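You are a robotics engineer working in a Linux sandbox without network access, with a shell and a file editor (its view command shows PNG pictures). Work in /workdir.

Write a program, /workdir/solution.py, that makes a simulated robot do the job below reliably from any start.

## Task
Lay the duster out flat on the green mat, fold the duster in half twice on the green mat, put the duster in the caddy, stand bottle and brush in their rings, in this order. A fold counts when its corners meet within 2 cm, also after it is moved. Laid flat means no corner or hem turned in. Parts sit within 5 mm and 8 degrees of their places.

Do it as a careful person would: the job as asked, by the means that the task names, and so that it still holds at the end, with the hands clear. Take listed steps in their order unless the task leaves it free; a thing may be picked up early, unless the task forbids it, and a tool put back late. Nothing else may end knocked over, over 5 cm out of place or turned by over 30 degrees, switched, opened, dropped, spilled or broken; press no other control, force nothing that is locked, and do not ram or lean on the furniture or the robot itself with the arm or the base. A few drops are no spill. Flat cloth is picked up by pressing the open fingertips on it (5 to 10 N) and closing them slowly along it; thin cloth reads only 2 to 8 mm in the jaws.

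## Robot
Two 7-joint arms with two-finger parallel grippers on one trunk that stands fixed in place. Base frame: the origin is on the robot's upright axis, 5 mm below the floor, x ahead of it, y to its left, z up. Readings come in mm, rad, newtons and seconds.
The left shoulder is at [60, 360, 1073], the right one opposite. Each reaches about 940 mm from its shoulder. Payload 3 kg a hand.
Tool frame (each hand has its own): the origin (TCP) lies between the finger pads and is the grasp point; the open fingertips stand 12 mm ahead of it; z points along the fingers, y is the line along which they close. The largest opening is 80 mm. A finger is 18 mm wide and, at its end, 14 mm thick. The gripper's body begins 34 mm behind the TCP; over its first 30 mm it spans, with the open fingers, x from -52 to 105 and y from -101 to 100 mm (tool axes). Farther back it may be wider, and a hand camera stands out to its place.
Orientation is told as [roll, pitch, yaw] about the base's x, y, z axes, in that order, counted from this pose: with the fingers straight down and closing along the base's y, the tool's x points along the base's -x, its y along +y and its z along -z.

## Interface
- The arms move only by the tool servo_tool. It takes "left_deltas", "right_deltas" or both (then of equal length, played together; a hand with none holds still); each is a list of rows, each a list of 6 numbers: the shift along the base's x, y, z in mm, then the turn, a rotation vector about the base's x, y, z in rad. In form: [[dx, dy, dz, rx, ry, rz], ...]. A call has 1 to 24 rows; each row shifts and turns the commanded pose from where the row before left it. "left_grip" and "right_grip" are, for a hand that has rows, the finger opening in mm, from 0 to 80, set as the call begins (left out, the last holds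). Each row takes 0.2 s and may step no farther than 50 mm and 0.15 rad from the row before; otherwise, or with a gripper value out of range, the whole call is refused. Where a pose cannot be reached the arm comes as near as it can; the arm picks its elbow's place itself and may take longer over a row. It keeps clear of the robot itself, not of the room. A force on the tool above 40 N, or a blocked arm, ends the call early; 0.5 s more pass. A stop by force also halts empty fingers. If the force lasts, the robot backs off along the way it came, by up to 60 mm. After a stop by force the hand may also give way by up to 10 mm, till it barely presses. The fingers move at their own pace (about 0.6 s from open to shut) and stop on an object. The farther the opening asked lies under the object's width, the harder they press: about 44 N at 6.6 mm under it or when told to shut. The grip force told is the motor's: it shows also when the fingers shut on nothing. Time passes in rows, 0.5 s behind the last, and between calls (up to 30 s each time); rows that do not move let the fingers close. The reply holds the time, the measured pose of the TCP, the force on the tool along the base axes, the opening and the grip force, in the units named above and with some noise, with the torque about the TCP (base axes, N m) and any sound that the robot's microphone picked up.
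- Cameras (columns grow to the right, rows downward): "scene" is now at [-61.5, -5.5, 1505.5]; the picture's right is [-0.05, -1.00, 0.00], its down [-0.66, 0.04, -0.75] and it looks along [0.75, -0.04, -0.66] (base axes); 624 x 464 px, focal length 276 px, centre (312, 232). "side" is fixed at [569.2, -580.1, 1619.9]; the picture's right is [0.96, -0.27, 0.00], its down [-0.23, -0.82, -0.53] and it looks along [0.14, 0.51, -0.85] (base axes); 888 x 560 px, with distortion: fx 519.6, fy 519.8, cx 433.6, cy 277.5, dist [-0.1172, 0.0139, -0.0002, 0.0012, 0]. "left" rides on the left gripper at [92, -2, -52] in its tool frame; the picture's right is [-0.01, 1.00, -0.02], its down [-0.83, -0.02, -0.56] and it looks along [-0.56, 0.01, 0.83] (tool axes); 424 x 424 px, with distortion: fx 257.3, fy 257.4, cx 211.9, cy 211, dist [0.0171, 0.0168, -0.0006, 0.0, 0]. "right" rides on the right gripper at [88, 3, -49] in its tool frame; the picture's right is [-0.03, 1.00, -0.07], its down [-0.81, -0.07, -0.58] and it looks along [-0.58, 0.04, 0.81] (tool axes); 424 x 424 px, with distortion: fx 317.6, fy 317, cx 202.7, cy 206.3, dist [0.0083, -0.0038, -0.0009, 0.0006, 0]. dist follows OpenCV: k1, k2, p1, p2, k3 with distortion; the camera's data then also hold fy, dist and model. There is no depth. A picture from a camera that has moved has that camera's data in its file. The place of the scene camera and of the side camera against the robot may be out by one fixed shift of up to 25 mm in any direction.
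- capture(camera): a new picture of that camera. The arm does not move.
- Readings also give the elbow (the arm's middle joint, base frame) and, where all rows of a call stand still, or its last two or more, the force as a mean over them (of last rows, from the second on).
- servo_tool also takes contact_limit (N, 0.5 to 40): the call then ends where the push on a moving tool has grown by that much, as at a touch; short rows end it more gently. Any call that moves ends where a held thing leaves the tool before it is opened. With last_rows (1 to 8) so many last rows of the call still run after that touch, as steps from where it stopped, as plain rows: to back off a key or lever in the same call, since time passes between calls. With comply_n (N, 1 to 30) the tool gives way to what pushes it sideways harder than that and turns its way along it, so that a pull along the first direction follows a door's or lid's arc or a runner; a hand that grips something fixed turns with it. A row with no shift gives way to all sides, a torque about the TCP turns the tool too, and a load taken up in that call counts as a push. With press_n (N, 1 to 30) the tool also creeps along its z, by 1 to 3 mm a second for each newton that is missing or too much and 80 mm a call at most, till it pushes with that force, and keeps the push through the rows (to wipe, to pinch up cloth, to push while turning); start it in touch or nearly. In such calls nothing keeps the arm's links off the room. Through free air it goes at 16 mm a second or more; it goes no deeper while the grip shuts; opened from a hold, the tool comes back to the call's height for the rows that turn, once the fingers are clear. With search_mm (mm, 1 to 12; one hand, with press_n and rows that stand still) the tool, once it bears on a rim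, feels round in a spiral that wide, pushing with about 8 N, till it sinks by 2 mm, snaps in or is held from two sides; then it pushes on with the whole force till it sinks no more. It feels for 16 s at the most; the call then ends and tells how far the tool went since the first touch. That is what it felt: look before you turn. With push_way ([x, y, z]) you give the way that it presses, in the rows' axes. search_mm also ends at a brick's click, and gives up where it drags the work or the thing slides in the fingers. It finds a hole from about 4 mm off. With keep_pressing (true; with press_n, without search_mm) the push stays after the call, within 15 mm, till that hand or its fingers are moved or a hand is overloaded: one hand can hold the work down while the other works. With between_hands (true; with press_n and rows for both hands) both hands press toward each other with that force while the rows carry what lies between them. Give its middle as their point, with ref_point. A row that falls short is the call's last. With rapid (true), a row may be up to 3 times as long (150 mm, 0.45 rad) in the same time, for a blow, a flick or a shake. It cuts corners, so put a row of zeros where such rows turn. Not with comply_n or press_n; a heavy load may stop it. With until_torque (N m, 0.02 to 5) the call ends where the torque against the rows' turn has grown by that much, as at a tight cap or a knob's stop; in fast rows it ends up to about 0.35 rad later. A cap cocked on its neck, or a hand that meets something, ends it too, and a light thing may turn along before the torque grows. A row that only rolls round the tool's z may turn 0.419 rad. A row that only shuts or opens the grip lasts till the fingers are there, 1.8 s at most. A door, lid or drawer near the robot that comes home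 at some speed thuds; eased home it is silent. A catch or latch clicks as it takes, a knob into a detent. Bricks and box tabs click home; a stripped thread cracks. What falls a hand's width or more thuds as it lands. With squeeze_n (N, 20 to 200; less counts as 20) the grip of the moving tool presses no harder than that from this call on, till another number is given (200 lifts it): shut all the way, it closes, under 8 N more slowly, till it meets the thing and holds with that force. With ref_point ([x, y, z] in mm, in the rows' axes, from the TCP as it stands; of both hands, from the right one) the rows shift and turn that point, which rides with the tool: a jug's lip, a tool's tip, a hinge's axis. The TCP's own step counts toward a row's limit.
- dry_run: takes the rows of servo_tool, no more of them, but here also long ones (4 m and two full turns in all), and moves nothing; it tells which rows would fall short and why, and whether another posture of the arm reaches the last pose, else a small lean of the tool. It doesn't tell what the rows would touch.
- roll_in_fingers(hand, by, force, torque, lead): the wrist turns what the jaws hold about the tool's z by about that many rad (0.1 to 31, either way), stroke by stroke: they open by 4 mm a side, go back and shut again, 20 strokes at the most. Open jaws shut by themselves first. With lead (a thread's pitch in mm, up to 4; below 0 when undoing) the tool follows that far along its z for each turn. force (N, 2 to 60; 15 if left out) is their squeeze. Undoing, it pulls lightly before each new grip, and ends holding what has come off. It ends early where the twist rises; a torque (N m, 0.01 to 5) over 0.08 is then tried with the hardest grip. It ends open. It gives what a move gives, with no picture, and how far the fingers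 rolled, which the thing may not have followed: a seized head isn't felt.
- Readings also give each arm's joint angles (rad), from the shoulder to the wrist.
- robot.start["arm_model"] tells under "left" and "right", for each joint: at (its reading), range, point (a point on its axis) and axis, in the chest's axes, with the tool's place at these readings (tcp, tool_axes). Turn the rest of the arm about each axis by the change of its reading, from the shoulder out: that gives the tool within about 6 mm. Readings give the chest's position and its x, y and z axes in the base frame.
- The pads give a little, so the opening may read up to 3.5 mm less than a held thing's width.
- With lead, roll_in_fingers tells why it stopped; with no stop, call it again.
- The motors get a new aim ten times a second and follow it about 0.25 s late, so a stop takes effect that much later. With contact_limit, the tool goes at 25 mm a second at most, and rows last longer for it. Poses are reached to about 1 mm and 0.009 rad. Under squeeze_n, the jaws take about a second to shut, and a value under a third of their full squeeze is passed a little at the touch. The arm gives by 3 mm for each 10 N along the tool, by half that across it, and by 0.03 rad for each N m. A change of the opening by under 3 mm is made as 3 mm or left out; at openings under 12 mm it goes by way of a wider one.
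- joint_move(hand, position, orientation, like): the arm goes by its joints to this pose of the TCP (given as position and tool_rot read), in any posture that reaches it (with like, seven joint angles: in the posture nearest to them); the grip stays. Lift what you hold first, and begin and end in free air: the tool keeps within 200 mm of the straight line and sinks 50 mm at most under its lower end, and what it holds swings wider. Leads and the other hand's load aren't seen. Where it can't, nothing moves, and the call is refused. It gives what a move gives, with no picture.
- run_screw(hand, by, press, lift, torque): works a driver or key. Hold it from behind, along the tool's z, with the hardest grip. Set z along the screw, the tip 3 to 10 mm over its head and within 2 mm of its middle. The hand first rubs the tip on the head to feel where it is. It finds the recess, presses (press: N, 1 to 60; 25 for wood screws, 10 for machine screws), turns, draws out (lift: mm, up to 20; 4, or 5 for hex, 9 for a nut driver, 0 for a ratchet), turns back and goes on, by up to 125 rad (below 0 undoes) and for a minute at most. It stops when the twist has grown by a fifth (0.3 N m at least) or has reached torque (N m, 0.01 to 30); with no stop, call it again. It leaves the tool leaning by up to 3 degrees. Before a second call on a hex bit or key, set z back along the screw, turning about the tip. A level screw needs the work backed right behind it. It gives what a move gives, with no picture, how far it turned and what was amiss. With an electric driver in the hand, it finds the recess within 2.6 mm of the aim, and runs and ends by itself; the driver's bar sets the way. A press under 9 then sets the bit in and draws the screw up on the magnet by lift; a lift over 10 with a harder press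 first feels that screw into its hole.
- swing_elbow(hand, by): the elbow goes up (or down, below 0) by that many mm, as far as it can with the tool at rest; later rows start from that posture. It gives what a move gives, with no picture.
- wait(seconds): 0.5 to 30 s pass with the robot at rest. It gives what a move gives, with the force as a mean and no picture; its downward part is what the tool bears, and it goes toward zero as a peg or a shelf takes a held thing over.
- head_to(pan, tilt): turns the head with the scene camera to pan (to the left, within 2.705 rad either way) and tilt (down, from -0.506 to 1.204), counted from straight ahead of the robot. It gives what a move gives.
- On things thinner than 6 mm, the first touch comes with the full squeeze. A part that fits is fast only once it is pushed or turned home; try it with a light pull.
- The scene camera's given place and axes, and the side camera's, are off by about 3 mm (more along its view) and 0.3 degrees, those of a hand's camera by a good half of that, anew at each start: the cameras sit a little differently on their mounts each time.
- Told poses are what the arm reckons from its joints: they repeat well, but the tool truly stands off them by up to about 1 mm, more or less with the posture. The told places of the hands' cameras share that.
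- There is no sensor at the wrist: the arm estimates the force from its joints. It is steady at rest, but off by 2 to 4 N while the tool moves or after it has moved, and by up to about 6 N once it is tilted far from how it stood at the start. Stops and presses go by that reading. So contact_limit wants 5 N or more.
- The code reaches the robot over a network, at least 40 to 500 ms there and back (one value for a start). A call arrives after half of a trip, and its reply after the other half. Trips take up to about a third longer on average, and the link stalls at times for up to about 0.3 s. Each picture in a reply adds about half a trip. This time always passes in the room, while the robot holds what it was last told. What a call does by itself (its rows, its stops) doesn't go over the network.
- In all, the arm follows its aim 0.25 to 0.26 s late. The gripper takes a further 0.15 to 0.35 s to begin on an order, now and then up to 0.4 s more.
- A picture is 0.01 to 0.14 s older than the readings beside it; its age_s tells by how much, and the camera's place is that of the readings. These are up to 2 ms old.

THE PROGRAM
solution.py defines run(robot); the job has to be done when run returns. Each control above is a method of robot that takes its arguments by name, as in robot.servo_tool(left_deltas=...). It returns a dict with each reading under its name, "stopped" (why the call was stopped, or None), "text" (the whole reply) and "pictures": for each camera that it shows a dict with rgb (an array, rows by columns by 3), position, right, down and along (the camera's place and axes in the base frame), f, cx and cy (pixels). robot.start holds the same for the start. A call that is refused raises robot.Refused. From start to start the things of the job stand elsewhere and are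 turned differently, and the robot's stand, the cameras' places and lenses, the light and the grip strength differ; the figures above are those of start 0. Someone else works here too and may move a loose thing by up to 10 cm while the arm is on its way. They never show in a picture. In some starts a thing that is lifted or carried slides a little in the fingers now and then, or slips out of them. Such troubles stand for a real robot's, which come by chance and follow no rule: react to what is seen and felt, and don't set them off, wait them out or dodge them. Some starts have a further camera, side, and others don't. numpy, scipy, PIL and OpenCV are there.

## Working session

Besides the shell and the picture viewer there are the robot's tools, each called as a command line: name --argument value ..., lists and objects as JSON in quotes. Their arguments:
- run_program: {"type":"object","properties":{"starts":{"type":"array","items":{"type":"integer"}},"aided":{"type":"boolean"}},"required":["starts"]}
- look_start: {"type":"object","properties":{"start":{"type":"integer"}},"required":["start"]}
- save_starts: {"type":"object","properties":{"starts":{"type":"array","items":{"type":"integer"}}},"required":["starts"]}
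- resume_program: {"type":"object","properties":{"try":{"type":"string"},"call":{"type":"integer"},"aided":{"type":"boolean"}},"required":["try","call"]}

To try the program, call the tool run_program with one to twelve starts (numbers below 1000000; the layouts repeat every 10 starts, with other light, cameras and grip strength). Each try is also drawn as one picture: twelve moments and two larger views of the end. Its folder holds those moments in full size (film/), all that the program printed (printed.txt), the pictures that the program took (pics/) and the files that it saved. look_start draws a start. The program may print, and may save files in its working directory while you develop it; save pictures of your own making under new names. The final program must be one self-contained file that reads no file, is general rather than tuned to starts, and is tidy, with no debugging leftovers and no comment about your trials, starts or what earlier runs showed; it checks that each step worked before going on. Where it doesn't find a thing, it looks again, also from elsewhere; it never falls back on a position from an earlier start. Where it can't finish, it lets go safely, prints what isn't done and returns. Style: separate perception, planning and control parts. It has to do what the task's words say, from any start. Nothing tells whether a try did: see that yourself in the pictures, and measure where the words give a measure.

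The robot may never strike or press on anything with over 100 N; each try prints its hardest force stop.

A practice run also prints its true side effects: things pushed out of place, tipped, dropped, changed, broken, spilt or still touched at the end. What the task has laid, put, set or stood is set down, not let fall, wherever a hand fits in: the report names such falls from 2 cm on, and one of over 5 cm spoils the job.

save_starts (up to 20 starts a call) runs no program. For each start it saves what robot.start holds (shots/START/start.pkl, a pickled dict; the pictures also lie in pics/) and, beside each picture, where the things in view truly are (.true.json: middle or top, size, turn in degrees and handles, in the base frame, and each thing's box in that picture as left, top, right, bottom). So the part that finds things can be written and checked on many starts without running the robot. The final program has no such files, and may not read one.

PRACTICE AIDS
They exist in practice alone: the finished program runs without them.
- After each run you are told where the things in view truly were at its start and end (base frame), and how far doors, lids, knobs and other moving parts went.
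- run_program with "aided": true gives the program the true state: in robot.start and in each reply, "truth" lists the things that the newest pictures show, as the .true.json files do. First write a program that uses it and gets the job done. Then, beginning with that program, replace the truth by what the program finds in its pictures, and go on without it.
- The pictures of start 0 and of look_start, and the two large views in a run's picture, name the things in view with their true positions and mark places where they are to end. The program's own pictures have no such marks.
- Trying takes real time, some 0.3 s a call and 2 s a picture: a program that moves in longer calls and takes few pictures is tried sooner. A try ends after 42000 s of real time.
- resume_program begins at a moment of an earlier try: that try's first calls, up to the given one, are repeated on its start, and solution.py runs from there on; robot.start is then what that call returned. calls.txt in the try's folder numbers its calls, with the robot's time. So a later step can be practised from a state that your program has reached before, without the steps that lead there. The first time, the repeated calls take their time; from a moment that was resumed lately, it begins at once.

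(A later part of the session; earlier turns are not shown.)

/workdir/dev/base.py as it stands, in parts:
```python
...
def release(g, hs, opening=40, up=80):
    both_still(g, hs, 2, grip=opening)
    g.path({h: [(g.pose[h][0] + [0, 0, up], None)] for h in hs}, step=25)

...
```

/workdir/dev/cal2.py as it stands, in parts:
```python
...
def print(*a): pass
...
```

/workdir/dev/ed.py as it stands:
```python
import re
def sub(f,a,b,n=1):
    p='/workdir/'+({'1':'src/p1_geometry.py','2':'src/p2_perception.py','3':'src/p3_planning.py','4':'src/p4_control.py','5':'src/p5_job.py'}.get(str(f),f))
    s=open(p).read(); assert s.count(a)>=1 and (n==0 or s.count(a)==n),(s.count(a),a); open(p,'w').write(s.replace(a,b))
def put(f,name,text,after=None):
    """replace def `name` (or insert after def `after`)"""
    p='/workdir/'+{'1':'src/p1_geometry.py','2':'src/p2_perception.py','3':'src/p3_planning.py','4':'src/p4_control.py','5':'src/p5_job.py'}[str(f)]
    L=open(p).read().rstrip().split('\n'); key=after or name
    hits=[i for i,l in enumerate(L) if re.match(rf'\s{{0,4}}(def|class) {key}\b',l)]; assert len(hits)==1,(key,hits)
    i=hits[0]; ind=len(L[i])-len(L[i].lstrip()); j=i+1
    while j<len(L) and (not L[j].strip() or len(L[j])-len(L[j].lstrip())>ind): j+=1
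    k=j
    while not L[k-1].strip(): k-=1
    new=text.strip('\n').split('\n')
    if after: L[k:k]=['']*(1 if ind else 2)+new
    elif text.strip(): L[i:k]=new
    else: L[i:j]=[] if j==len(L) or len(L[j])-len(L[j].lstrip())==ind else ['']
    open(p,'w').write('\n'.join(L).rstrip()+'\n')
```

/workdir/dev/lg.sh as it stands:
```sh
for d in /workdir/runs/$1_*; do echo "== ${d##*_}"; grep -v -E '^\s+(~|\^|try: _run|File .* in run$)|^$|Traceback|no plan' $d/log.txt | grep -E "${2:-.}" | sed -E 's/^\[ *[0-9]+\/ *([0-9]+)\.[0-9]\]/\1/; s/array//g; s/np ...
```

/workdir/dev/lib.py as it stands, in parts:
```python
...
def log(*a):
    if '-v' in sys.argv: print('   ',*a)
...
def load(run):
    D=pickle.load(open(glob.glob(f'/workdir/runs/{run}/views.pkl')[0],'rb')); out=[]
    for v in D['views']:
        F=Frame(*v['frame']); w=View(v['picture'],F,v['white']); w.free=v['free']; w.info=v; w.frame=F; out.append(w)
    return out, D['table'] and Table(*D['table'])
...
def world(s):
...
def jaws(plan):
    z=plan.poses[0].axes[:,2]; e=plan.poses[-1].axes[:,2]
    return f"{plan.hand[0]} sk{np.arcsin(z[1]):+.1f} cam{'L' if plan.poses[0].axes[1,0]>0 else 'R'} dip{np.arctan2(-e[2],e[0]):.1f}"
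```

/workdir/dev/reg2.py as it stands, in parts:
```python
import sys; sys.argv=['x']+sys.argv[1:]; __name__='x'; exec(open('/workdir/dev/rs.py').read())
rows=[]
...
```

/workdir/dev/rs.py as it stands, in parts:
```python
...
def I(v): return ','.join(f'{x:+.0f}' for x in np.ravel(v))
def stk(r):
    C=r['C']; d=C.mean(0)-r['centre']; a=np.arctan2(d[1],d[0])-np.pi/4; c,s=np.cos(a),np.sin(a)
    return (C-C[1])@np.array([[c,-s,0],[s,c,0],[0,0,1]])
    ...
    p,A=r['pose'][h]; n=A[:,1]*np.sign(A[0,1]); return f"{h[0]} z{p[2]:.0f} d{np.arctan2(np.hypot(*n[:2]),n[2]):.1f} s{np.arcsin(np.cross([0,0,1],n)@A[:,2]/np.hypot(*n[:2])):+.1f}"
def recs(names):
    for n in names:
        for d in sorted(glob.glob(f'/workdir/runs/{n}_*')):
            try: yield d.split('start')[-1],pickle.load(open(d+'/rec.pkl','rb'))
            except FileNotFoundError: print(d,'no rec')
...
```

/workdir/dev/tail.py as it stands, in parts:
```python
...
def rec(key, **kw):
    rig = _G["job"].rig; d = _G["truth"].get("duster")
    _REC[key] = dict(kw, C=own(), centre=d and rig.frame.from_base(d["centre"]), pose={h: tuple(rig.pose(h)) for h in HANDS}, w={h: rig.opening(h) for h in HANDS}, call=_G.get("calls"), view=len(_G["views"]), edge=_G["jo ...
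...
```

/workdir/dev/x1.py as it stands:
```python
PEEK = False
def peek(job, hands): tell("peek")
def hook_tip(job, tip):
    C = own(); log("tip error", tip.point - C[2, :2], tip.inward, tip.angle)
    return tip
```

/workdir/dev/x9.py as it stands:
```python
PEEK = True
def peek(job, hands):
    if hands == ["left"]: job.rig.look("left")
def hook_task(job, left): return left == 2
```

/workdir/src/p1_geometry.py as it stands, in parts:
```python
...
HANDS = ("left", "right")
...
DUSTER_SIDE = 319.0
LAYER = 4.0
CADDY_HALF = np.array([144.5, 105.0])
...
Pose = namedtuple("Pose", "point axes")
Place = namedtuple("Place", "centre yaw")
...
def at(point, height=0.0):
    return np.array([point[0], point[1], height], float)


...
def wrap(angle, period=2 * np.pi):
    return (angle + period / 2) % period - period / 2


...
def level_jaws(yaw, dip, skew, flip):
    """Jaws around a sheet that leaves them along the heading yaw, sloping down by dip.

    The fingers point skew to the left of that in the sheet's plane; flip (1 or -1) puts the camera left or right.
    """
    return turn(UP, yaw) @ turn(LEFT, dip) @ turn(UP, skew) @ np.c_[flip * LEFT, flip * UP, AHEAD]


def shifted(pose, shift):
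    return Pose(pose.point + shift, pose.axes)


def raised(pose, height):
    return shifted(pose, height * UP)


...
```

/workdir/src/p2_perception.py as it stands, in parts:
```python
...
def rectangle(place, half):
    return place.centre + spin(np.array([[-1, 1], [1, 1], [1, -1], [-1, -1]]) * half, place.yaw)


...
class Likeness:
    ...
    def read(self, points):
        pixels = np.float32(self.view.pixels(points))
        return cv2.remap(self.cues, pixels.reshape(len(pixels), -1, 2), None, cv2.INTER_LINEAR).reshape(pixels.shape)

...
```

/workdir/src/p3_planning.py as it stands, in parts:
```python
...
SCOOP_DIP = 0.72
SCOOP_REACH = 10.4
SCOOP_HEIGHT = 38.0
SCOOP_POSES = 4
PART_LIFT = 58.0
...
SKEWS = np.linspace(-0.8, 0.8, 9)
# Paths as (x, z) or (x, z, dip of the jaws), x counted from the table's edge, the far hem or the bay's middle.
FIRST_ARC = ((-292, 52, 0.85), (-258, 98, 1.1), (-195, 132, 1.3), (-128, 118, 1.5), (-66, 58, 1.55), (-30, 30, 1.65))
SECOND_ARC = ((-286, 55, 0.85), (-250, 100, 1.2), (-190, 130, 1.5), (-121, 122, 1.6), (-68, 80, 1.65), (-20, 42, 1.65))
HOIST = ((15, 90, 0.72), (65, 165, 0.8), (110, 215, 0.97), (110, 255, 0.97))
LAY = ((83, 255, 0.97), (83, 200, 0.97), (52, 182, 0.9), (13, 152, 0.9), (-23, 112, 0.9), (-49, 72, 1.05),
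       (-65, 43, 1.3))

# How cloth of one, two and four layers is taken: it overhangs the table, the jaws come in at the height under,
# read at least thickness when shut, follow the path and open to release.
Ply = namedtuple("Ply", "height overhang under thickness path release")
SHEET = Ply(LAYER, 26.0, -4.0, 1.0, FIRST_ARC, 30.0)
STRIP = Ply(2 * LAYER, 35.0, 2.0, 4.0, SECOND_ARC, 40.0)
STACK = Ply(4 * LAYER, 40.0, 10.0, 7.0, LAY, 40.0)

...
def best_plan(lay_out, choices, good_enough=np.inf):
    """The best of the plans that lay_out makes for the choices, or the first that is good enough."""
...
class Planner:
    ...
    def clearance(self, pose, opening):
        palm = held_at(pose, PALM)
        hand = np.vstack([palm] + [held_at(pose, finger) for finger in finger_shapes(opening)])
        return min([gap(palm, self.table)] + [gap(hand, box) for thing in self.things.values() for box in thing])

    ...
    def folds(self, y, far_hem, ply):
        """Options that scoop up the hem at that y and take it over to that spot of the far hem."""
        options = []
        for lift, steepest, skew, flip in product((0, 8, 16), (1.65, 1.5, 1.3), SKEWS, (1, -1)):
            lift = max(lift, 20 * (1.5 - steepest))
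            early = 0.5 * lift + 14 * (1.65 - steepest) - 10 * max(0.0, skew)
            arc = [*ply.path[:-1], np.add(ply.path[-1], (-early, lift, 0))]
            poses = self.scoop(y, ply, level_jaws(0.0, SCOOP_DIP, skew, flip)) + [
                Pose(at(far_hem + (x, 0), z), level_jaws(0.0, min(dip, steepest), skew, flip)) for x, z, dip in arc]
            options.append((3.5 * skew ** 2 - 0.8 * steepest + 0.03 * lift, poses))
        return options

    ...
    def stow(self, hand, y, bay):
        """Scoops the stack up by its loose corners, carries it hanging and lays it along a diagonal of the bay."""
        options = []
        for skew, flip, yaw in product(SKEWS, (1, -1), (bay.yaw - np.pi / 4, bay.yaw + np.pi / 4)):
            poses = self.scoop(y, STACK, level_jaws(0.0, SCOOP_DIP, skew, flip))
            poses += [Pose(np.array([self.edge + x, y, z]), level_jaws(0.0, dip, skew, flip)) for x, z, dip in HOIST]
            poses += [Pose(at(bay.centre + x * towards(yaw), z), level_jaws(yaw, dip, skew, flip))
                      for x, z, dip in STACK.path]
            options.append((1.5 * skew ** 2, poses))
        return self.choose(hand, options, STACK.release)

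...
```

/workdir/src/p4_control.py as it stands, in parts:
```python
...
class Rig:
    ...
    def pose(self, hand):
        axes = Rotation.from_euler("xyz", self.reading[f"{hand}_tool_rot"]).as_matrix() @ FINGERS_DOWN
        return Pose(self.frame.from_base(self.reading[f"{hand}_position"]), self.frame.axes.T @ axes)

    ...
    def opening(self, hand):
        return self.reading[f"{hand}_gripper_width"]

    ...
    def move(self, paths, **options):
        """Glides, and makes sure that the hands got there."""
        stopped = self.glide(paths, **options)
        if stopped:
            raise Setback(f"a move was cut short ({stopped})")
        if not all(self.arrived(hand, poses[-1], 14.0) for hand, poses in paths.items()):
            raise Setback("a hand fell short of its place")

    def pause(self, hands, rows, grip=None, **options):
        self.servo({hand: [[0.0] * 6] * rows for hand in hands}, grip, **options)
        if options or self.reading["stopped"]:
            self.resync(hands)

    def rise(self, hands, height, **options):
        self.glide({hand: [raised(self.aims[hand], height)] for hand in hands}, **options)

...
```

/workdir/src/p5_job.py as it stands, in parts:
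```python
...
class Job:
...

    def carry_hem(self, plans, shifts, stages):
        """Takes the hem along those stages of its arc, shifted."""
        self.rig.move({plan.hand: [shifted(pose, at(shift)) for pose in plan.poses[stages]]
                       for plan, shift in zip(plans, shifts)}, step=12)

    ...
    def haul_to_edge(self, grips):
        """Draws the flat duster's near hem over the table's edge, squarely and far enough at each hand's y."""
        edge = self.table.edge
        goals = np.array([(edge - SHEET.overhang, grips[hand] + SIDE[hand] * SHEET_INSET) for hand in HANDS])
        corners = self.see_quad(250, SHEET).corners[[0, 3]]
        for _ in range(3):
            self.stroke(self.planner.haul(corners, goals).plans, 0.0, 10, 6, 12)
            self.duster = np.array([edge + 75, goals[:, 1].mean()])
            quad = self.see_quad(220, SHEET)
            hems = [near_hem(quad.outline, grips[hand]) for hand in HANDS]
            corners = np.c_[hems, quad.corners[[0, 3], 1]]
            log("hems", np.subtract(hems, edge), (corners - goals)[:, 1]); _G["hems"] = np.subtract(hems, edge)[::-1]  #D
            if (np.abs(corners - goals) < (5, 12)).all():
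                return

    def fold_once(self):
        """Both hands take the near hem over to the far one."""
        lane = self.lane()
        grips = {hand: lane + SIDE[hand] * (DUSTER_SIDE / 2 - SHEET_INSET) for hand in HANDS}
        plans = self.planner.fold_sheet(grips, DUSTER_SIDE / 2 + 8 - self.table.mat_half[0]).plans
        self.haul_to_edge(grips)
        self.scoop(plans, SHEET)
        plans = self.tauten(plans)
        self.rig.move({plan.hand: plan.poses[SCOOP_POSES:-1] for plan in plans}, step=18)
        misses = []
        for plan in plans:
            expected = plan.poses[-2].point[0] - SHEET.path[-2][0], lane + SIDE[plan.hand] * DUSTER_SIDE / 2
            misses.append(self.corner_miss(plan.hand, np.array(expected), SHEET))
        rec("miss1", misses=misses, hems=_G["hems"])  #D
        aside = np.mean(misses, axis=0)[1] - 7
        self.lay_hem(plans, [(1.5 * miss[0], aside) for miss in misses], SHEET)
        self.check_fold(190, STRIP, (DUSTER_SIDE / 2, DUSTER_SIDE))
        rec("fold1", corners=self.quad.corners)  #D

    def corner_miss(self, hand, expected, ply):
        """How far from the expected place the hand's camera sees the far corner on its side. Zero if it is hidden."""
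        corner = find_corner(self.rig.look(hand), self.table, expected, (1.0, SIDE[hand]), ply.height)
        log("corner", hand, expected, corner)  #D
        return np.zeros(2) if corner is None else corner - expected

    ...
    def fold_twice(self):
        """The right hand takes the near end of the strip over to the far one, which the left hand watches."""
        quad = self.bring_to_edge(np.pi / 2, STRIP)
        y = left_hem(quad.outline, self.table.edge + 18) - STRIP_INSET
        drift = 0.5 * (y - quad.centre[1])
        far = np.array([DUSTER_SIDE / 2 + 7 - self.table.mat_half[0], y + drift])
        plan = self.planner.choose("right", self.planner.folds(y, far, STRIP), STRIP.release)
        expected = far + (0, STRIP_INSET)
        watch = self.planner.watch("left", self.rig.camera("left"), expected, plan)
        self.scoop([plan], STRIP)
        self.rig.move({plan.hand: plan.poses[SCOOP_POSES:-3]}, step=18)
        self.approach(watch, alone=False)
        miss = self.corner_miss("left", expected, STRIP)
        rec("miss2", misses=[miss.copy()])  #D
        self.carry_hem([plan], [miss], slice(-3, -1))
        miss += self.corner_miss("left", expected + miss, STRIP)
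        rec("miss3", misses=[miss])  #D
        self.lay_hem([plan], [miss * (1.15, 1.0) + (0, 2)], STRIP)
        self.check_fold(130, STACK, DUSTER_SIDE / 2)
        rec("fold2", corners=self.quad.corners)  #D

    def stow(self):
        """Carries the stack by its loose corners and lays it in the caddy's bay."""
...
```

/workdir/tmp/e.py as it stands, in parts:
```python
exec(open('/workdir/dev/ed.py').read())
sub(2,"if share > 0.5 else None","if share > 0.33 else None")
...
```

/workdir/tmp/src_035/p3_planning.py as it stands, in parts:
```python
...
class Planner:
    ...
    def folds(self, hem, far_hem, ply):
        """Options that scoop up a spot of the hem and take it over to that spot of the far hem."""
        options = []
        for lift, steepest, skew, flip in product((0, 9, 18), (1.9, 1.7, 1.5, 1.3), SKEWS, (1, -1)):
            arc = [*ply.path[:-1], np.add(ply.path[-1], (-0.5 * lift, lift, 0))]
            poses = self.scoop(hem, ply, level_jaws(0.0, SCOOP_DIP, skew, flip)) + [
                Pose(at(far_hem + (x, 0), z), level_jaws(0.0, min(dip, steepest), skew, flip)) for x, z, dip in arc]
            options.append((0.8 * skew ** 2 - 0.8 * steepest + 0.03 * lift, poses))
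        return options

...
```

```bash
cd /workdir && grep -E "hems|quad" runs/049_start125/log.txt | tail -14 | head -9 | cut -c1-150; python - <<'EOF'
exec(open('dev/ed.py').read())
sub(3,"(-128, 118, 1.5), (-66, 58, 1.55), (-30, 30, 1.65))","(-122, 114, 1.35), (-62, 58, 1.55), (-19, 28, 1.9))")
sub(3,"(-68, 80, 1.65), (-20, 42, 1.65))","(-68, 80, 1.7), (-15, 42, 1.9))")
sub(3,"""product((0, 8, 16), (1.65, 1.5, 1.3), SKEWS, (1, -1)):
            lift = max(lift, 20 * (1.5 - steepest))
            early = 0.5 * lift + 14 * (1.65 - steepest) - 10 * max(0.0, skew)
""","""product((0, 9, 18), (1.9, 1.7, 1.5, 1.3), SKEWS, (1, -1)):
            early = 0.7 * lift + 21 * (np.cos(steepest) - np.cos(1.9)) - 10 * max(0.0, skew)
""")
put(5,'carry_hem','')
put(5,'lay_hem','''
    def lay_hem(self, plans, shifts, ply, stage):
        """Takes the hem along the rest of its arc, shifted, and lets it go."""
        rig, hands = self.rig, [plan.hand for plan in plans]
        rig.move({plan.hand: [shifted(pose, at(shift)) for pose in plan.poses[stage:]]
                  for plan, shift in zip(plans, shifts)}, step=12)
        log("release", np.round(shifts).tolist(), [(rig.opening(p.hand), rig.pose(p.hand).point - p.poses[-1].point) for p in plans])  #D
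        peek(self, hands); rec(f"release{ply.height / LAYER:.0f}", hands=hands)  #D
        rig.pause(hands, 2, grip=ply.release)
        rig.rise(hands, 70, step=12)
''')
sub(5,"plan.poses[SCOOP_POSES:-1] for plan in plans}","plan.poses[SCOOP_POSES:-2] for plan in plans}")
sub(5,"plan.poses[-2].point[0] - SHEET.path[-2][0]","plan.poses[-3].point[0] - SHEET.path[-3][0]")
sub(5,"""        aside = np.mean(misses, axis=0)[1] - 7
        self.lay_hem(plans, [(1.5 * miss[0], aside) for miss in misses], SHEET)""","""        aside = np.mean(misses, axis=0)[1] - 6
        self.lay_hem(plans, [(1.5 * miss[0], aside) for miss in misses], SHEET, -2)""")
sub(5,"""        self.carry_hem([plan], [miss], slice(-3, -1))
        miss += self.corner_miss("left", expected + miss, STRIP)
        rec("miss3", misses=[miss])  #D
        self.lay_hem([plan], [miss * (1.15, 1.0) + (0, 2)], STRIP)
""","""        self.lay_hem([plan], [miss * (1.4, 1.0) + (0, 2)], STRIP, -3)
""")
# steeper grip of the stack, flatter lay
sub(3,"SCOOP_HEIGHT = 38.0\n","")
sub(3,'''the jaws come in at the height under,
# read at least thickness when shut, follow the path and open to release.
Ply = namedtuple("Ply", "height overhang under thickness path release")
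SHEET = Ply(LAYER, 26.0, -4.0, 1.0, FIRST_ARC, 30.0)
STRIP = Ply(2 * LAYER, 35.0, 2.0, 4.0, SECOND_ARC, 40.0)
STACK = Ply(4 * LAYER, 40.0, 10.0, 7.0, LAY, 40.0)''','''the jaws come in at the height under,
# rise to the grip, read at least thickness when shut, follow the path and open to release.
Ply = namedtuple("Ply", "height overhang under grip thickness path release")
SHEET = Ply(LAYER, 26.0, -4.0, (SCOOP_REACH, 38.0, SCOOP_DIP), 1.0, FIRST_ARC, 30.0)
STRIP = Ply(2 * LAYER, 35.0, 2.0, (SCOOP_REACH, 38.0, SCOOP_DIP), 4.0, SECOND_ARC, 40.0)
STACK = Ply(4 * LAYER, 40.0, 10.0, (20.0, 36.0, 1.0), 7.0, LAY, 40.0)''')
put(3,'scoop','''
    def scoop(self, y, ply, skew, flip, onward=()):
        """Down before the table's edge, in under the overhanging hem at that y, up to the grip and onward."""
        path = [(SCOOP_REACH - back, z, SCOOP_DIP) for back, z in ((65, 110), (60, ply.under), (0, ply.under))]
        return [Pose(np.array([self.edge + x, y, z]), level_jaws(0.0, dip, skew, flip))
                for x, z, dip in (*path, ply.grip, *onward)]
''')
sub(3,"self.scoop(y, ply, level_jaws(0.0, SCOOP_DIP, skew, flip))","self.scoop(y, ply, skew, flip)")
sub(3,"""            poses = self.scoop(y, STACK, level_jaws(0.0, SCOOP_DIP, skew, flip))
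            poses += [Pose(np.array([self.edge + x, y, z]), level_jaws(0.0, dip, skew, flip)) for x, z, dip in HOIST]
""","""            poses = self.scoop(y, STACK, skew, flip, HOIST)
""")
sub(3,"HOIST = ((15, 90, 0.72), (65, 165, 0.8),","HOIST = ((24, 90, 0.9), (70, 165, 0.9),")
sub(3,"(-65, 43, 1.3))","(-66, 43, 1.22))")
EOF
python dev/build.py dev/x1.py dev/x9.py; cat > dev/t9.py <<'EOF'
exec(open('/workdir/dev/lib.py').read())
for s in range(10):
    P,C,parts,F=world(s); lane=min(DUSTER_SIDE/2+16-210,rectangle(C,CADDY_HALF)[:,1].min()-DUSTER_SIDE/2-25)
    plan=best_plan(lambda h:P.stow(h,lane,Place(C.bay,wrap(C.yaw,np.pi/2))),HANDS); print(s,jaws(plan),round(plan.score,2),[round(P.clearance(p,40)) for p in plan.poses[-3:]],end=' | ')
EOF
python dev/t9.py
```

```text
[ 149/131.2] quad [ -8.1 -41.1] 0.03 [318. 314. 325. 318.] [1. 4. 6. 3.] 10 1.01
[ 162/138.9] quad [ -8.2 -41.4] 0.03 [319. 315. 325. 316.] [0. 4. 7. 3.] 10 1.0
[ 186/162.5] quad [-68.  -36.5] -0.01 [315. 313. 316. 325.] [ 3.  2. 58. 11.] 57 0.94
[ 186/162.5] hems [-18. -22.] [ 1.9 -4.1]
[ 208/186.2] quad [-70.9 -35.1] -0.0 [311. 315. 313. 319.] [ 3.  4. 54. 12.] 53 0.93
[ 208/186.2] hems [-20. -20.] [-0.4 -0.8]
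[ 235/210.4] quad [-71.9 -34.9] 0.0 [307. 313. 299. 318.] [ 2.  4. 56. 15.] 51 0.9
[ 235/210.4] hems [-23.3 -13. ] [-1.1  0.3]
[ 322/257.3] quad [-105.4  -33.9] -0.02 [158. 322. 155. 334.] [6. 2. 0. 1.] 4 0.5
1910 lines
0 l sk+0.0 camL dip1.3 0.8 [42, 18, 2] | 1 l sk+0.0 camL dip1.4 0.8 [42, 18, 2] | 2 l sk+0.0 camL dip1.3 0.8 [42, 18, 2] | Traceback (most recent call last):
  File "/workdir/dev/t9.py", line 4, in <module>
    plan=best_plan(lambda h:P.stow(h,lane,Place(C.bay,wrap(C.yaw,np.pi/2))),HANDS); print(s,jaws(plan),round(plan.score,2),[round(P.clearance(p,40)) for p in plan.poses[-3:]],end=' | ')
  File "<string>", line 727, in best_plan
Setback: no hand has a clear way
```

```bash
cd /workdir && python - <<'EOF'
exec(open('dev/ed.py').read())
sub(3,"(-66, 43, 1.22))","(-65, 43, 1.3))")
sub(3,"(20.0, 36.0, 1.0)","(23.0, 34.0, 1.1)")
sub(3,"HOIST = ((24, 90, 0.9), (70, 165, 0.9),","HOIST = ((28, 90, 0.97), (70, 165, 0.97),")
sub(5,"< (5, 12)).all()","< (8, 12)).all()")
EOF
python dev/build.py dev/x1.py dev/x9.py; python dev/t9.py
```

```text
1910 lines
0 l sk+0.0 camL dip1.4 0.93 [42, 18, 5] | 1 l sk+0.0 camL dip1.5 0.93 [42, 18, 5] | 2 l sk+0.0 camL dip1.4 0.93 [42, 18, 5] | 3 r sk+0.2 camL dip1.7 0.25 [38, 17, 3] | 4 l sk+0.0 camL dip1.5 0.93 [42, 18, 5] | 5 l sk+0.0 camL dip1.4 0.93 [42, 18, 5] | 6 l sk+0.0 camL dip1.4 0.93 [42, 18, 5] | 7 l sk+0.0 camL dip1.4 0.93 [42, 18, 5] | 8 l sk+0.0 camL dip1.4 0.93 [42, 18, 5] | 9 l sk+0.0 camL dip1.4 0.93 [42, 18, 5] | 
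```

```bash
cd /workdir && python - <<'EOF'
exec(open('dev/ed.py').read())
sub(3,"for skew, flip, yaw in product(SKEWS, (1, -1), (bay.yaw - np.pi / 4, bay.yaw + np.pi / 4)):","for lift, skew, flip, yaw in product((0, 7, 14), SKEWS, (1, -1), (bay.yaw - np.pi / 4, bay.yaw + np.pi / 4)):")
sub(3,"options.append((1.5 * skew ** 2, poses))","options.append((1.5 * skew ** 2 + 0.08 * lift, poses[:-1] + [raised(poses[-1], lift)]))")
EOF
python dev/build.py dev/x1.py dev/x9.py
```

```text
1910 lines
```

run_program --starts '[130,131,132,133,134,135,136,137,138,139]' --aided true

```text
start 130: the program ran to its end; ended at 474 s after 219 calls; force stops 0; side effects: none; picture: runs/050_start130/film.png
truly, at the start (base frame, mm): duster middle [757.0, -393.0, 763.0], its own corners [[747.0, -414.0, 747.0], [868.0, -434.0, 748.0], [732.0, -291.0, 749.0], [609.0, -460.0, 749.0]], 36% lying open; green mat top [772.0, -140.0, 745.0], turned -85.0 degrees; caddy top [666.0, 158.0, 749.0], turned -84.0 degrees; caddy middle [706.0, 162.0, 765.0], turned -84.0 degrees; shelf cleaner bottle middle [794.0, 369.0, 816.0], turned -98.0 degrees; round shelf brush middle [667.0, 312.0, 793.0], turned -75.0 degrees
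truly, at the end (base frame, mm): duster middle [659.0, 161.0, 764.0], its own corners [[588.0, 88.0, 758.0], [593.0, 87.0, 752.0], [599.0, 78.0, 769.0], [595.0, 80.0, 764.0]], 24% lying open; green mat top [772.0, -140.0, 745.0], turned -85.0 degrees; caddy top [666.0, 158.0, 749.0], turned -84.0 degrees; caddy middle [706.0, 162.0, 765.0], turned -84.0 degrees; shelf cleaner bottle middle [794.0, 369.0, 816.0], turned -98.0 degrees; round shelf brush middle [667.0, 312.0, 793.0], turned -75.0 degrees
truly, parts that move: ceiling light switch turns from -7 (shut) to 7 (open) degrees: 7 at the start, 7 to 7 on the way, 7 at the end; shelf light switch turns from -7 (shut) to 7 (open) degrees: 7 at the start, 7 to 7 on the way, 7 at the end

start 131: the program ran to its end; ended at 440 s after 193 calls; force stops 0; side effects: none; picture: runs/050_start131/film.png
truly, at the start (base frame, mm): duster middle [824.0, -272.0, 763.0], its own corners [[815.0, -294.0, 745.0], [937.0, -311.0, 745.0], [765.0, -173.0, 747.0], [689.0, -323.0, 748.0]], 32% lying open; green mat top [754.0, 8.0, 742.0], turned -80.0 degrees; caddy top [721.0, 304.0, 746.0], turned -60.0 degrees; caddy middle [756.0, 324.0, 762.0], turned -60.0 degrees; shelf cleaner bottle middle [732.0, 487.0, 813.0], turned -61.0 degrees; round shelf brush middle [619.0, 444.0, 790.0], turned -88.0 degrees
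truly, at the end (base frame, mm): duster middle [713.0, 299.0, 760.0], its own corners [[679.0, 199.0, 755.0], [678.0, 204.0, 749.0], [695.0, 207.0, 767.0], [687.0, 200.0, 763.0]], 25% lying open; green mat top [754.0, 8.0, 742.0], turned -80.0 degrees; caddy top [721.0, 304.0, 746.0], turned -60.0 degrees; caddy middle [756.0, 324.0, 762.0], turned -60.0 degrees; shelf cleaner bottle middle [732.0, 487.0, 813.0], turned -61.0 degrees; round shelf brush middle [619.0, 444.0, 790.0], turned -88.0 degrees; shelf light switch middle [741.0, -610.0, 1145.0], turned to 7.0 degrees (shut -7.0, open 7.0); ceiling light switch middle [768.0, -605.0, 1145.0], turned to 7.0 degrees (shut -7.0, open 7.0)
truly, parts that move: shelf light switch turns from -7 (shut) to 7 (open) degrees: 7 at the start, 7 to 7 on the way, 7 at the end; ceiling light switch turns from -7 (shut) to 7 (open) degrees: 7 at the start, 7 to 7 on the way, 7 at the end

start 132: the program ran to its end; ended at 462 s after 217 calls; force stops 0; side effects: none; picture: runs/050_start132/film.png
truly, at the start (base frame, mm): duster middle [795.0, -375.0, 764.0], its own corners [[777.0, -391.0, 747.0], [872.0, -480.0, 748.0], [825.0, -267.0, 749.0], [646.0, -338.0, 750.0]], 34% lying open; green mat top [766.0, -156.0, 745.0], turned -94.0 degrees; caddy top [714.0, 167.0, 749.0], turned -95.0 degrees; caddy middle [754.0, 163.0, 765.0], turned -95.0 degrees; shelf cleaner bottle middle [860.0, 314.0, 816.0], turned -81.0 degrees; round shelf brush middle [728.0, 339.0, 793.0], turned -88.0 degrees
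truly, at the end (base frame, mm): duster middle [709.0, 170.0, 762.0], its own corners [[627.0, 116.0, 757.0], [627.0, 106.0, 752.0], [636.0, 97.0, 765.0], [626.0, 103.0, 764.0]], 25% lying open; green mat top [766.0, -156.0, 745.0], turned -94.0 degrees; caddy top [714.0, 167.0, 749.0], turned -95.0 degrees; caddy middle [754.0, 163.0, 765.0], turned -95.0 degrees; shelf cleaner bottle middle [860.0, 314.0, 816.0], turned -81.0 degrees; round shelf brush middle [728.0, 339.0, 793.0], turned -88.0 degrees; shelf light switch middle [598.0, -751.0, 1148.0], turned to 7.0 degrees (shut -7.0, open 7.0); ceiling light switch middle [625.0, -753.0, 1148.0], turned to 7.0 degrees (shut -7.0, open 7.0)
truly, parts that move: shelf light switch turns from -7 (shut) to 7 (open) degrees: 7 at the start, 7 to 7 on the way, 7 at the end; ceiling light switch turns from -7 (shut) to 7 (open) degrees: 7 at the start, 7 to 7 on the way, 7 at the end

start 133: the program ran to its end; ended at 434 s after 185 calls; force stops 0; side effects: none; picture: runs/050_start133/film.png
truly, at the start (base frame, mm): duster middle [597.0, -685.0, 766.0], its own corners [[579.0, -695.0, 751.0], [664.0, -781.0, 749.0], [639.0, -544.0, 752.0], [443.0, -654.0, 751.0]], 34% lying open; green mat top [666.0, -400.0, 747.0], turned -98.0 degrees; caddy top [678.0, -126.0, 751.0], turned -76.0 degrees; caddy middle [716.0, -116.0, 767.0], turned -76.0 degrees; shelf cleaner bottle middle [786.0, 93.0, 818.0], turned -71.0 degrees; round shelf brush middle [681.0, 102.0, 795.0], turned -79.0 degrees
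truly, at the end (base frame, mm): duster middle [672.0, -129.0, 764.0], its own corners [[608.0, -211.0, 760.0], [612.0, -215.0, 754.0], [625.0, -219.0, 770.0], [620.0, -221.0, 766.0]], 25% lying open; green mat top [666.0, -400.0, 747.0], turned -98.0 degrees; caddy top [678.0, -126.0, 751.0], turned -76.0 degrees; caddy middle [716.0, -116.0, 767.0], turned -76.0 degrees; shelf cleaner bottle middle [786.0, 93.0, 818.0], turned -71.0 degrees; round shelf brush middle [681.0, 102.0, 795.0], turned -79.0 degrees
truly, parts that move: ceiling light switch turns from -7 (shut) to 7 (open) degrees: 7 at the start, 7 to 7 on the way, 7 at the end; shelf light switch turns from -7 (shut) to 7 (open) degrees: 7 at the start, 7 to 7 on the way, 7 at the end

start 134: the program ran to its end; ended at 368 s after 180 calls; force stops 0; side effects: none; picture: runs/050_start134/film.png
truly, at the start (base frame, mm): duster middle [688.0, -403.0, 756.0], its own corners [[671.0, -418.0, 742.0], [751.0, -511.0, 742.0], [724.0, -239.0, 744.0], [542.0, -360.0, 743.0]], 42% lying open; green mat top [748.0, -194.0, 739.0], turned -96.0 degrees; caddy top [718.0, 87.0, 743.0], turned -72.0 degrees; caddy middle [756.0, 99.0, 759.0], turned -72.0 degrees; shelf cleaner bottle middle [853.0, 301.0, 810.0], turned -112.0 degrees; round shelf brush middle [746.0, 310.0, 787.0], turned -135.0 degrees
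truly, at the end (base frame, mm): duster middle [713.0, 82.0, 756.0], its own corners [[676.0, -10.0, 752.0], [667.0, -15.0, 746.0], [679.0, -4.0, 764.0], [664.0, -10.0, 759.0]], 24% lying open; green mat top [748.0, -194.0, 739.0], turned -96.0 degrees; caddy top [718.0, 87.0, 743.0], turned -72.0 degrees; caddy middle [756.0, 99.0, 759.0], turned -72.0 degrees; shelf cleaner bottle middle [853.0, 301.0, 810.0], turned -112.0 degrees; round shelf brush middle [746.0, 310.0, 787.0], turned -135.0 degrees

start 135: the program ran to its end; ended at 589 s after 238 calls; force stops 0; side effects: none; picture: runs/050_start135/film.png
truly, at the start (base frame, mm): duster middle [831.0, -393.0, 756.0], its own corners [[811.0, -406.0, 739.0], [896.0, -488.0, 739.0], [844.0, -273.0, 741.0], [685.0, -360.0, 741.0]], 33% lying open; green mat top [770.0, -208.0, 736.0], turned -89.0 degrees; caddy top [757.0, 81.0, 740.0], turned -79.0 degrees; caddy middle [796.0, 88.0, 756.0], turned -79.0 degrees; shelf cleaner bottle middle [813.0, 277.0, 807.0], turned -110.0 degrees; round shelf brush middle [689.0, 265.0, 784.0], turned -75.0 degrees
truly, at the end (base frame, mm): duster middle [818.0, 115.0, 756.0], its own corners [[757.0, 26.0, 755.0], [756.0, 35.0, 751.0], [758.0, 32.0, 744.0], [762.0, 29.0, 766.0]], 24% lying open; green mat top [770.0, -208.0, 736.0], turned -89.0 degrees; caddy top [821.0, 112.0, 740.0], turned -78.0 degrees; caddy middle [860.0, 120.0, 756.0], turned -78.0 degrees; shelf cleaner bottle middle [813.0, 277.0, 807.0], turned -110.0 degrees; round shelf brush middle [689.0, 265.0, 784.0], turned -75.0 degrees
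truly, parts that move: ceiling light switch turns from -7 (shut) to 7 (open) degrees: 7 at the start, 7 to 7 on the way, 7 at the end

start 136: the program ran to its end; ended at 595 s after 281 calls; force stops 0; side effects: none; picture: runs/050_start136/film.png
truly, at the start (base frame, mm): duster middle [766.0, -407.0, 751.0], its own corners [[746.0, -419.0, 734.0], [843.0, -494.0, 734.0], [769.0, -278.0, 735.0], [605.0, -402.0, 736.0]], 34% lying open; green mat top [775.0, -153.0, 731.0], turned -90.0 degrees; caddy top [710.0, 172.0, 735.0], turned -90.0 degrees; caddy middle [750.0, 172.0, 751.0], turned -90.0 degrees; shelf cleaner bottle middle [845.0, 347.0, 802.0], turned -115.0 degrees; round shelf brush middle [703.0, 339.0, 779.0], turned -67.0 degrees
truly, at the end (base frame, mm): duster middle [711.0, 168.0, 750.0], its own corners [[644.0, 94.0, 738.0], [657.0, 99.0, 738.0], [633.0, 97.0, 746.0], [635.0, 90.0, 743.0]], 25% lying open; green mat top [775.0, -153.0, 731.0], turned -90.0 degrees; caddy top [710.0, 172.0, 735.0], turned -90.0 degrees; caddy middle [750.0, 172.0, 751.0], turned -90.0 degrees; shelf cleaner bottle middle [845.0, 347.0, 802.0], turned -115.0 degrees; round shelf brush middle [703.0, 339.0, 779.0], turned -67.0 degrees; shelf light switch middle [650.0, -758.0, 1134.0], turned to 7.0 degrees (shut -7.0, open 7.0)
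truly, parts that move: shelf light switch turns from -7 (shut) to 7 (open) degrees: 7 at the start, 7 to 7 on the way, 7 at the end; ceiling light switch turns from -7 (shut) to 7 (open) degrees: 7 at the start, 7 to 7 on the way, 7 at the end

start 137: the program ran to its end; ended at 371 s after 168 calls; force stops 0; side effects: none; picture: runs/050_start137/film.png
truly, at the start (base frame, mm): duster middle [817.0, -388.0, 759.0], its own corners [[807.0, -412.0, 742.0], [927.0, -447.0, 742.0], [790.0, -278.0, 744.0], [664.0, -430.0, 744.0]], 35% lying open; green mat top [762.0, -110.0, 740.0], turned -84.0 degrees; caddy top [655.0, 175.0, 743.0], turned -81.0 degrees; caddy middle [694.0, 181.0, 759.0], turned -81.0 degrees; shelf cleaner bottle middle [783.0, 353.0, 810.0], turned -99.0 degrees; round shelf brush middle [634.0, 378.0, 787.0], turned -112.0 degrees
truly, at the end (base frame, mm): duster middle [650.0, 169.0, 757.0], its own corners [[586.0, 82.0, 752.0], [589.0, 88.0, 746.0], [599.0, 81.0, 763.0], [585.0, 83.0, 761.0]], 25% lying open; green mat top [762.0, -110.0, 740.0], turned -84.0 degrees; caddy top [655.0, 175.0, 743.0], turned -81.0 degrees; caddy middle [694.0, 181.0, 759.0], turned -81.0 degrees; shelf cleaner bottle middle [783.0, 353.0, 810.0], turned -99.0 degrees; round shelf brush middle [634.0, 378.0, 787.0], turned -112.0 degrees; shelf light switch middle [700.0, -725.0, 1142.0], turned to 7.0 degrees (shut -7.0, open 7.0)
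truly, parts that move: shelf light switch turns from -7 (shut) to 7 (open) degrees: 7 at the start, 7 to 7 on the way, 7 at the end; ceiling light switch turns from -7 (shut) to 7 (open) degrees: 7 at the start, 7 to 7 on the way, 7 at the end

start 138: the program ran to its end; ended at 382 s after 166 calls; force stops 0; side effects: none; picture: runs/050_start138/film.png
truly, at the start (base frame, mm): duster middle [813.0, -329.0, 762.0], its own corners [[803.0, -354.0, 745.0], [920.0, -368.0, 745.0], [783.0, -219.0, 746.0], [662.0, -387.0, 747.0]], 35% lying open; green mat top [752.0, -72.0, 742.0], turned -85.0 degrees; caddy top [723.0, 235.0, 746.0], turned -83.0 degrees; caddy middle [763.0, 240.0, 762.0], turned -83.0 degrees; shelf cleaner bottle middle [771.0, 434.0, 813.0], turned -61.0 degrees; round shelf brush middle [642.0, 387.0, 790.0], turned -78.0 degrees; shelf light switch middle [682.0, -686.0, 1145.0], turned to 7.0 degrees (shut -7.0, open 7.0)
truly, at the end (base frame, mm): duster middle [723.0, 234.0, 760.0], its own corners [[653.0, 153.0, 753.0], [666.0, 153.0, 749.0], [662.0, 152.0, 768.0], [659.0, 149.0, 762.0]], 24% lying open; green mat top [752.0, -72.0, 742.0], turned -85.0 degrees; caddy top [723.0, 235.0, 746.0], turned -83.0 degrees; caddy middle [763.0, 240.0, 762.0], turned -83.0 degrees; shelf cleaner bottle middle [771.0, 434.0, 813.0], turned -61.0 degrees; round shelf brush middle [642.0, 387.0, 790.0], turned -78.0 degrees
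truly, parts that move: shelf light switch turns from -7 (shut) to 7 (open) degrees: 7 at the start, 7 to 7 on the way, 7 at the end; ceiling light switch turns from -7 (shut) to 7 (open) degrees: 7 at the start, 7 to 7 on the way, 7 at the end

start 139: the program ran to its end; ended at 405 s after 189 calls; force stops 0; side effects: none; picture: runs/050_start139/film.png
truly, at the start (base frame, mm): duster middle [689.0, -484.0, 767.0], its own corners [[679.0, -503.0, 752.0], [801.0, -534.0, 752.0], [644.0, -389.0, 752.0], [541.0, -527.0, 754.0]], 34% lying open; green mat top [719.0, -251.0, 749.0], turned -100.0 degrees; caddy top [740.0, 66.0, 753.0], turned -107.0 degrees; caddy middle [778.0, 54.0, 769.0], turned -107.0 degrees; shelf cleaner bottle middle [866.0, 223.0, 820.0], turned -104.0 degrees; round shelf brush middle [769.0, 231.0, 797.0], turned -86.0 degrees
truly, at the end (base frame, mm): duster middle [738.0, 66.0, 766.0], its own corners [[645.0, 21.0, 761.0], [649.0, 24.0, 756.0], [647.0, 18.0, 775.0], [645.0, 8.0, 767.0]], 24% lying open; green mat top [719.0, -251.0, 749.0], turned -100.0 degrees; caddy top [740.0, 66.0, 753.0], turned -107.0 degrees; caddy middle [778.0, 54.0, 769.0], turned -107.0 degrees; shelf cleaner bottle middle [866.0, 223.0, 820.0], turned -104.0 degrees; round shelf brush middle [769.0, 231.0, 797.0], turned -86.0 degrees; shelf light switch middle [492.0, -826.0, 1152.0], turned to 7.0 degrees (shut -7.0, open 7.0); ceiling light switch middle [519.0, -830.0, 1152.0], turned to 7.0 degrees (shut -7.0, open 7.0)
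truly, parts that move: shelf light switch turns from -7 (shut) to 7 (open) degrees: 7 at the start, 7 to 7 on the way, 7 at the end; ceiling light switch turns from -7 (shut) to 7 (open) degrees: 7 at the start, 7 to 7 on the way, 7 at the end
```

```bash
cd /workdir && python - <<'EOF'
exec(open('dev/ed.py').read())
sub('dev/rs.py',"try: yield d.split('start')[-1],pickle.load(open(d+'/rec.pkl','rb'))","try: yield d.split('start')[-1],norm(pickle.load(open(d+'/rec.pkl','rb')))")
sub('dev/rs.py',"def recs(names):","""def norm(R):
    if 'flat' in R:
        C=R['flat']['C'][:,:2]; o=[int((C@d).argmax()) for d in ((-1,-1),(1,-1),(1,1),(-1,1))]
        for r in R.values():
            if r.get('C') is not None: r['C']=r['C'][o]
    return R
def recs(names):""")
EOF
python dev/rs.py 050; sh dev/lg.sh 050 'STOP|SETBACK|FAIL|posture|corner.*None' 160 | grep -v ==
```

```text
fold1
130 r z28 d1.9 s-0.2 hem-28 miss -1,+7 l13 t-x 23 gap +1,-13,+10 | l z27 d1.5 s+0.0 hem-25 miss -9,-5 l15 t-x 31 gap +2,-11,+12
131 r z28 d1.9 s-0.2 hem-23 miss -1,+7 l14 t-x 24 gap +9,-2,+9 | l z28 d1.9 s+0.0 hem-19 miss +4,-8 l3 t-x 19 gap +1,+3,+8
132 r z28 d1.9 s-0.2 hem-28 miss -4,+1 l12 t-x 21 gap +2,+1,+12 | l z28 d1.5 s+0.0 hem-22 miss +0,-5 l5 t-x 27 gap -1,-0,+10
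133 r z28 d1.9 s+0.2 hem-27 miss -12,+6 l16 t-x 25 gap +2,-7,+9 | l z46 d1.3 s-0.2 hem-25 miss -2,-2 l14 t-x 39 gap -1,-4,+9
134 r z28 d1.9 s-0.2 hem-23 miss +1,+13 l10 t-x 21 gap +7,+9,+12 | l z27 d1.3 s-0.0 hem-20 miss +2,+7 l8 t-x 26 gap +1,+4,+8
135 r z28 d1.9 s+0.2 hem-22 miss +4,-6 l10 t-x 23 gap -1,-7,+11 | l z28 d1.3 s+0.0 hem-20 miss +5,-16 l7 t-x 34 gap +4,-7,+15
136 r z28 d1.9 s-0.2 hem-26 miss +3,+1 l8 t-x 21 gap -2,-15,+2 | l z29 d1.5 s+0.0 hem-19 miss +1,-8 l8 t-x 30 gap +4,-13,+11
137 r z29 d1.9 s-0.2 hem-26 miss -4,+9 l15 t-x 25 gap +8,-2,+12 | l z27 d1.7 s+0.0 hem-22 miss -1,+1 l11 t-x 27 gap +4,-0,+10
138 r z28 d1.9 s-0.2 hem-26 miss +1,-1 l10 t-x 24 gap +0,-9,+9 | l z29 d1.7 s+0.0 hem-22 miss +6,-7 l6 t-x 24 gap +2,-9,+11
139 r z28 d1.9 s-0.2 hem-15 miss -8,+9 l14 t-x 28 gap +2,-6,+8 | l z28 d1.3 s+0.0 hem-17 miss -20,+2 l-1 t-x 31 gap +5,-13,+18
mean [ 2.8 -5.   9.4  2.  -5.1 11.2] sd [3.6 6.6 2.8 2.2 6.2 3. ]
fold2
130 r z41 d1.7 s-0.2 w5.2 err+0 yaw-0.03 miss -10,+2 held +19,+53,+3 +7,+55,+14 t-x +37,+54 | +13,+0 +7,+4 +5,+7 =13/20
131 r z42 d1.7 s-0.2 w5.2 err-2 yaw-0.02 miss +0,-1 held +22,+55,+3 -20,+52,+10 t-x +37,+58 | +2,+9 +7,+10 -6,+7 =13/19
132 r z42 d1.9 s-0.2 w5.1 err-2 yaw-0.03 miss +4,-9 held +14,+59,-8 +8,+59,-5 t-x +21,+62 | -0,+3 -4,+10 -9,+7 =11/20
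133 r z42 d1.9 s-0.2 w5.5 err-1 yaw-0.03 miss -2,-3 held +16,+57,-3 +7,+58,+8 t-x +24,+58 | +7,+1 +3,+6 +2,+5 =7/20
134 r z43 d1.9 s-0.2 w4.7 err+2 yaw-0.04 miss +14,-7 held +22,+51,-8 +7,+57,-5 t-x +31,+52 | -7,+8 +5,+2 -9,+5 =14/20
135 r z43 d1.9 s-0.2 w5.3 err-1 yaw-0.03 miss -2,+7 held +15,+55,-1 +2,+53,+11 t-x +22,+57 | +8,-1 +9,+7 +4,+6 =11/23
136 r z46 d1.9 s-0.2 w5.0 err-2 yaw-0.03 miss +12,-5 held +16,+58,-13 -24,+47,+17 t-x +24,+61 | +15,-4 +20,+0 +25,-7 =26/27
137 r z42 d1.7 s-0.2 w4.8 err-1 yaw-0.03 miss +3,-12 held +19,+52,+3 +9,+48,+5 t-x +35,+54 | +3,+8 +9,+2 -2,+1 =11/18
138 r z42 d1.7 s-0.2 w5.0 err+2 yaw-0.05 miss -2,-7 held +14,+56,-1 -5,+52,+12 t-x +27,+57 | +10,-1 +11,+3 +11,-3 =12/21
139 r z43 d1.9 s-0.2 w5.1 err-1 yaw-0.02 miss +3,+3 held +14,+60,-16 -11,+52,+12 t-x +16,+65 | +6,+2 +5,+11 +8,-1 =12/23
mean [5.6 2.5 7.3 5.4 3.  2.8] sd [6.3 4.1 5.8 3.6 9.8 4.5]
stow
130 l z44 d1.3 s+0.0 w9.2 edge +14,-1 +6,+6 +1,+8 =16/22 | bay +5,-1 -1,+7 -5,+9 =15/20 off -7,+4 -0.02
131 l z43 d1.3 s+0.0 w10.1 edge +3,+12 +6,+15 -8,+15 =17/28 | bay +2,+5 -6,+8 -16,+6 =18/25 off -9,-0 -0.00
132 l z43 d1.3 s+0.0 w9.7 edge +1,+4 -3,+12 -11,+13 =17/27 | bay +1,-10 +1,+3 -10,+8 =21/22 off -5,+3 +0.01
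133 r z43 d1.3 s+0.2 w10.5 edge +9,+3 +4,+9 -0,+11 =12/24 | bay +3,-5 -7,+8 -12,+7 =19/21 off -7,-1 -0.01
134 l z42 d1.3 s+0.0 w10.1 edge -5,+11 +6,+8 -9,+13 =16/29 | bay -10,-2 +1,-6 -15,-6 =16/24 off -6,-3 -0.05
135 l z42 d1.3 s-0.0 w9.8 edge +8,-1 +8,+9 +3,+8 =12/24 | bay +1,-3 +2,+6 -3,+4 =9/23 off -2,+4 -0.05
136 l z44 d1.3 s+0.0 w7.8 edge +15,-4 +19,+2 +23,-3 =23/26 | bay +13,+5 +22,+8 +24,+1 =24/25 off +1,-4 -0.00
137 l z43 d1.3 s+0.0 w9.2 edge +3,+10 +9,+8 -4,+9 =13/23 | bay +4,+5 +5,+4 -9,+9 =14/21 off -6,-5 +0.03
138 l z43 d1.3 s-0.0 w9.0 edge +10,+0 +11,+6 +7,+3 =12/21 | bay +13,-2 +7,+3 +4,+0 =13/19 off -0,-1 +0.00
139 l z43 d1.3 s-0.0 w8.8 edge +7,+2 +6,+13 +7,+6 =14/27 | bay +3,+4 -1,+16 +0,+6 =16/20 off -2,-1 +0.01
mean [ 3.5 -0.4  2.3  5.8 -4.2  4.4] sd [ 6.2  4.8  7.8  5.3 11.2  4.5]
change [-2.1 -2.9 -4.9  0.3 -7.3  1.6] sd [3.3 5.6 5.  4.7 3.8 5.3]
```

```bash
cd /workdir && cat > dev/reg3.py <<'EOF'
import sys; __name__='x'; exec(open('/workdir/dev/rs.py').read())
for n in sys.argv[1:]:
  rows=[]
  for s,r in recs([n]):
    if 'fold1' not in r: continue
    m=r['miss1']; Y=lambda q:np.mean([q['pose'][h][0][1] for h in ('left','right')]); C0=m['C']; C=r['fold1']['C']
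    far=C0[[1,2],1].mean()-Y(m); seen=np.mean(m['misses'],0)[1]
    rows.append([C0[[0,3],1].mean()-Y(m),far,seen-far,Y(r['release1'])-Y(m),C[[1,2],1].mean()-C0[[1,2],1].mean(),C[[0,3],1].mean()-Y(r['release1']),(C[[0,3],1]-C[[1,2],1]).mean()])
    if n==sys.argv[-1]: print(s,I(rows[-1]))
  print(n,'held far seeerr aside farmove land gap',np.mean(rows,0),np.std(rows,0))
EOF
python dev/reg3.py 042 044 047 049 050; python - <<'EOF'
import sys; __name__='x'; exec(open('/workdir/dev/rs.py').read())
def T(r):
    h=r['hands'][0]; p,A=r['pose'][h]; L=(r['C'][[1,0,3,2]]-p)@A; L[:,:2]*=np.sign(A[2,1]); return ' '.join(I(l[[0,2]]) for l in L)
for s,r in recs(['050']):
    if r['scoop4']['hands']==['left']:
        d=(stk(r['bay'])-stk(r['edge4']))[[0,3,2],:2]
        print(s,'over',I(r['edge4']['C'][1,0]-r['edge4']['edge']),'scoop',T(r['scoop4']),'| d',I(d.sum(1)/2**.5),I((d[:,0]-d[:,1])/2**.5))
EOF
```

```text
042 held far seeerr aside farmove land gap [-0.8  2.5 -1.2 -5.7 -0.7 -0.2 -7.7] [3.3 6.8 1.4 7.1 2.3 3.2 2.6]
044 held far seeerr aside farmove land gap [ 1.8  2.3 -0.7 -0.5  0.1  3.   0. ] [4.2 5.1 2.  4.5 0.9 2.9 3.4]
047 held far seeerr aside farmove land gap [ 2.5  4.2 -1.6 -3.5  0.   3.7 -4.1] [2.7 2.4 1.1 2.1 0.5 2.3 2.1]
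049 held far seeerr aside farmove land gap [ 2.3  3.4 -1.5 -5.2 -0.2  1.7 -6.7] [3.9 3.6 2.1 2.9 1.2 2.7 2.7]
130 -8,-0,+1,-4,-0,-8,-12
131 +7,-1,+1,-7,-2,+4,+1
132 +7,-2,+0,-7,-1,+5,+1
133 +1,+1,+1,-4,+0,+0,-6
134 +11,+7,+3,+3,-0,+10,+6
135 -1,-11,+0,-17,-1,-2,-7
136 -5,-1,-2,-9,+1,-5,-14
137 +6,+5,-0,-1,-1,+5,-1
138 -2,-3,-0,-10,-0,-2,-9
139 -5,+5,-0,-1,+2,-1,-9
050 held far seeerr aside farmove land gap [ 1.2 -0.1  0.3 -5.8 -0.2  0.5 -5.1] [5.9 4.9 1.3 5.4 1.  5.2 6.2]
130 over -19 scoop +3,-8 +13,-21 +4,-23 -1,-28 | d -7,-4,-4 -6,-6,-5
131 over -22 scoop +6,-15 -0,-26 +0,-31 -10,-26 | d -6,-13,-12 +4,-4,+1
132 over -22 scoop +14,-15 +14,-17 +4,-29 -5,-32 | d -10,-4,-3 +10,+9,+5
134 over -26 scoop +4,-18 -5,-21 +2,-30 -12,-24 | d -12,-13,-17 +5,+6,+9
135 over -21 scoop +5,-12 +12,-18 +8,-30 +7,-27 | d -7,-7,-8 -3,-3,-2
136 over -13 scoop -15,+3 -4,-13 -6,-30 +2,-31 | d +5,+6,+4 -7,-2,-3
137 over -21 scoop -2,-10 -8,-25 -3,-30 -13,-29 | d -2,-6,-4 +4,-0,-3
138 over -17 scoop -8,-7 -2,-21 -5,-28 -7,-31 | d +1,-4,-3 +3,-0,-0
139 over -16 scoop -6,-2 -2,-16 -10,-29 -4,-27 | d -1,-3,-5 -4,-8,-5
```

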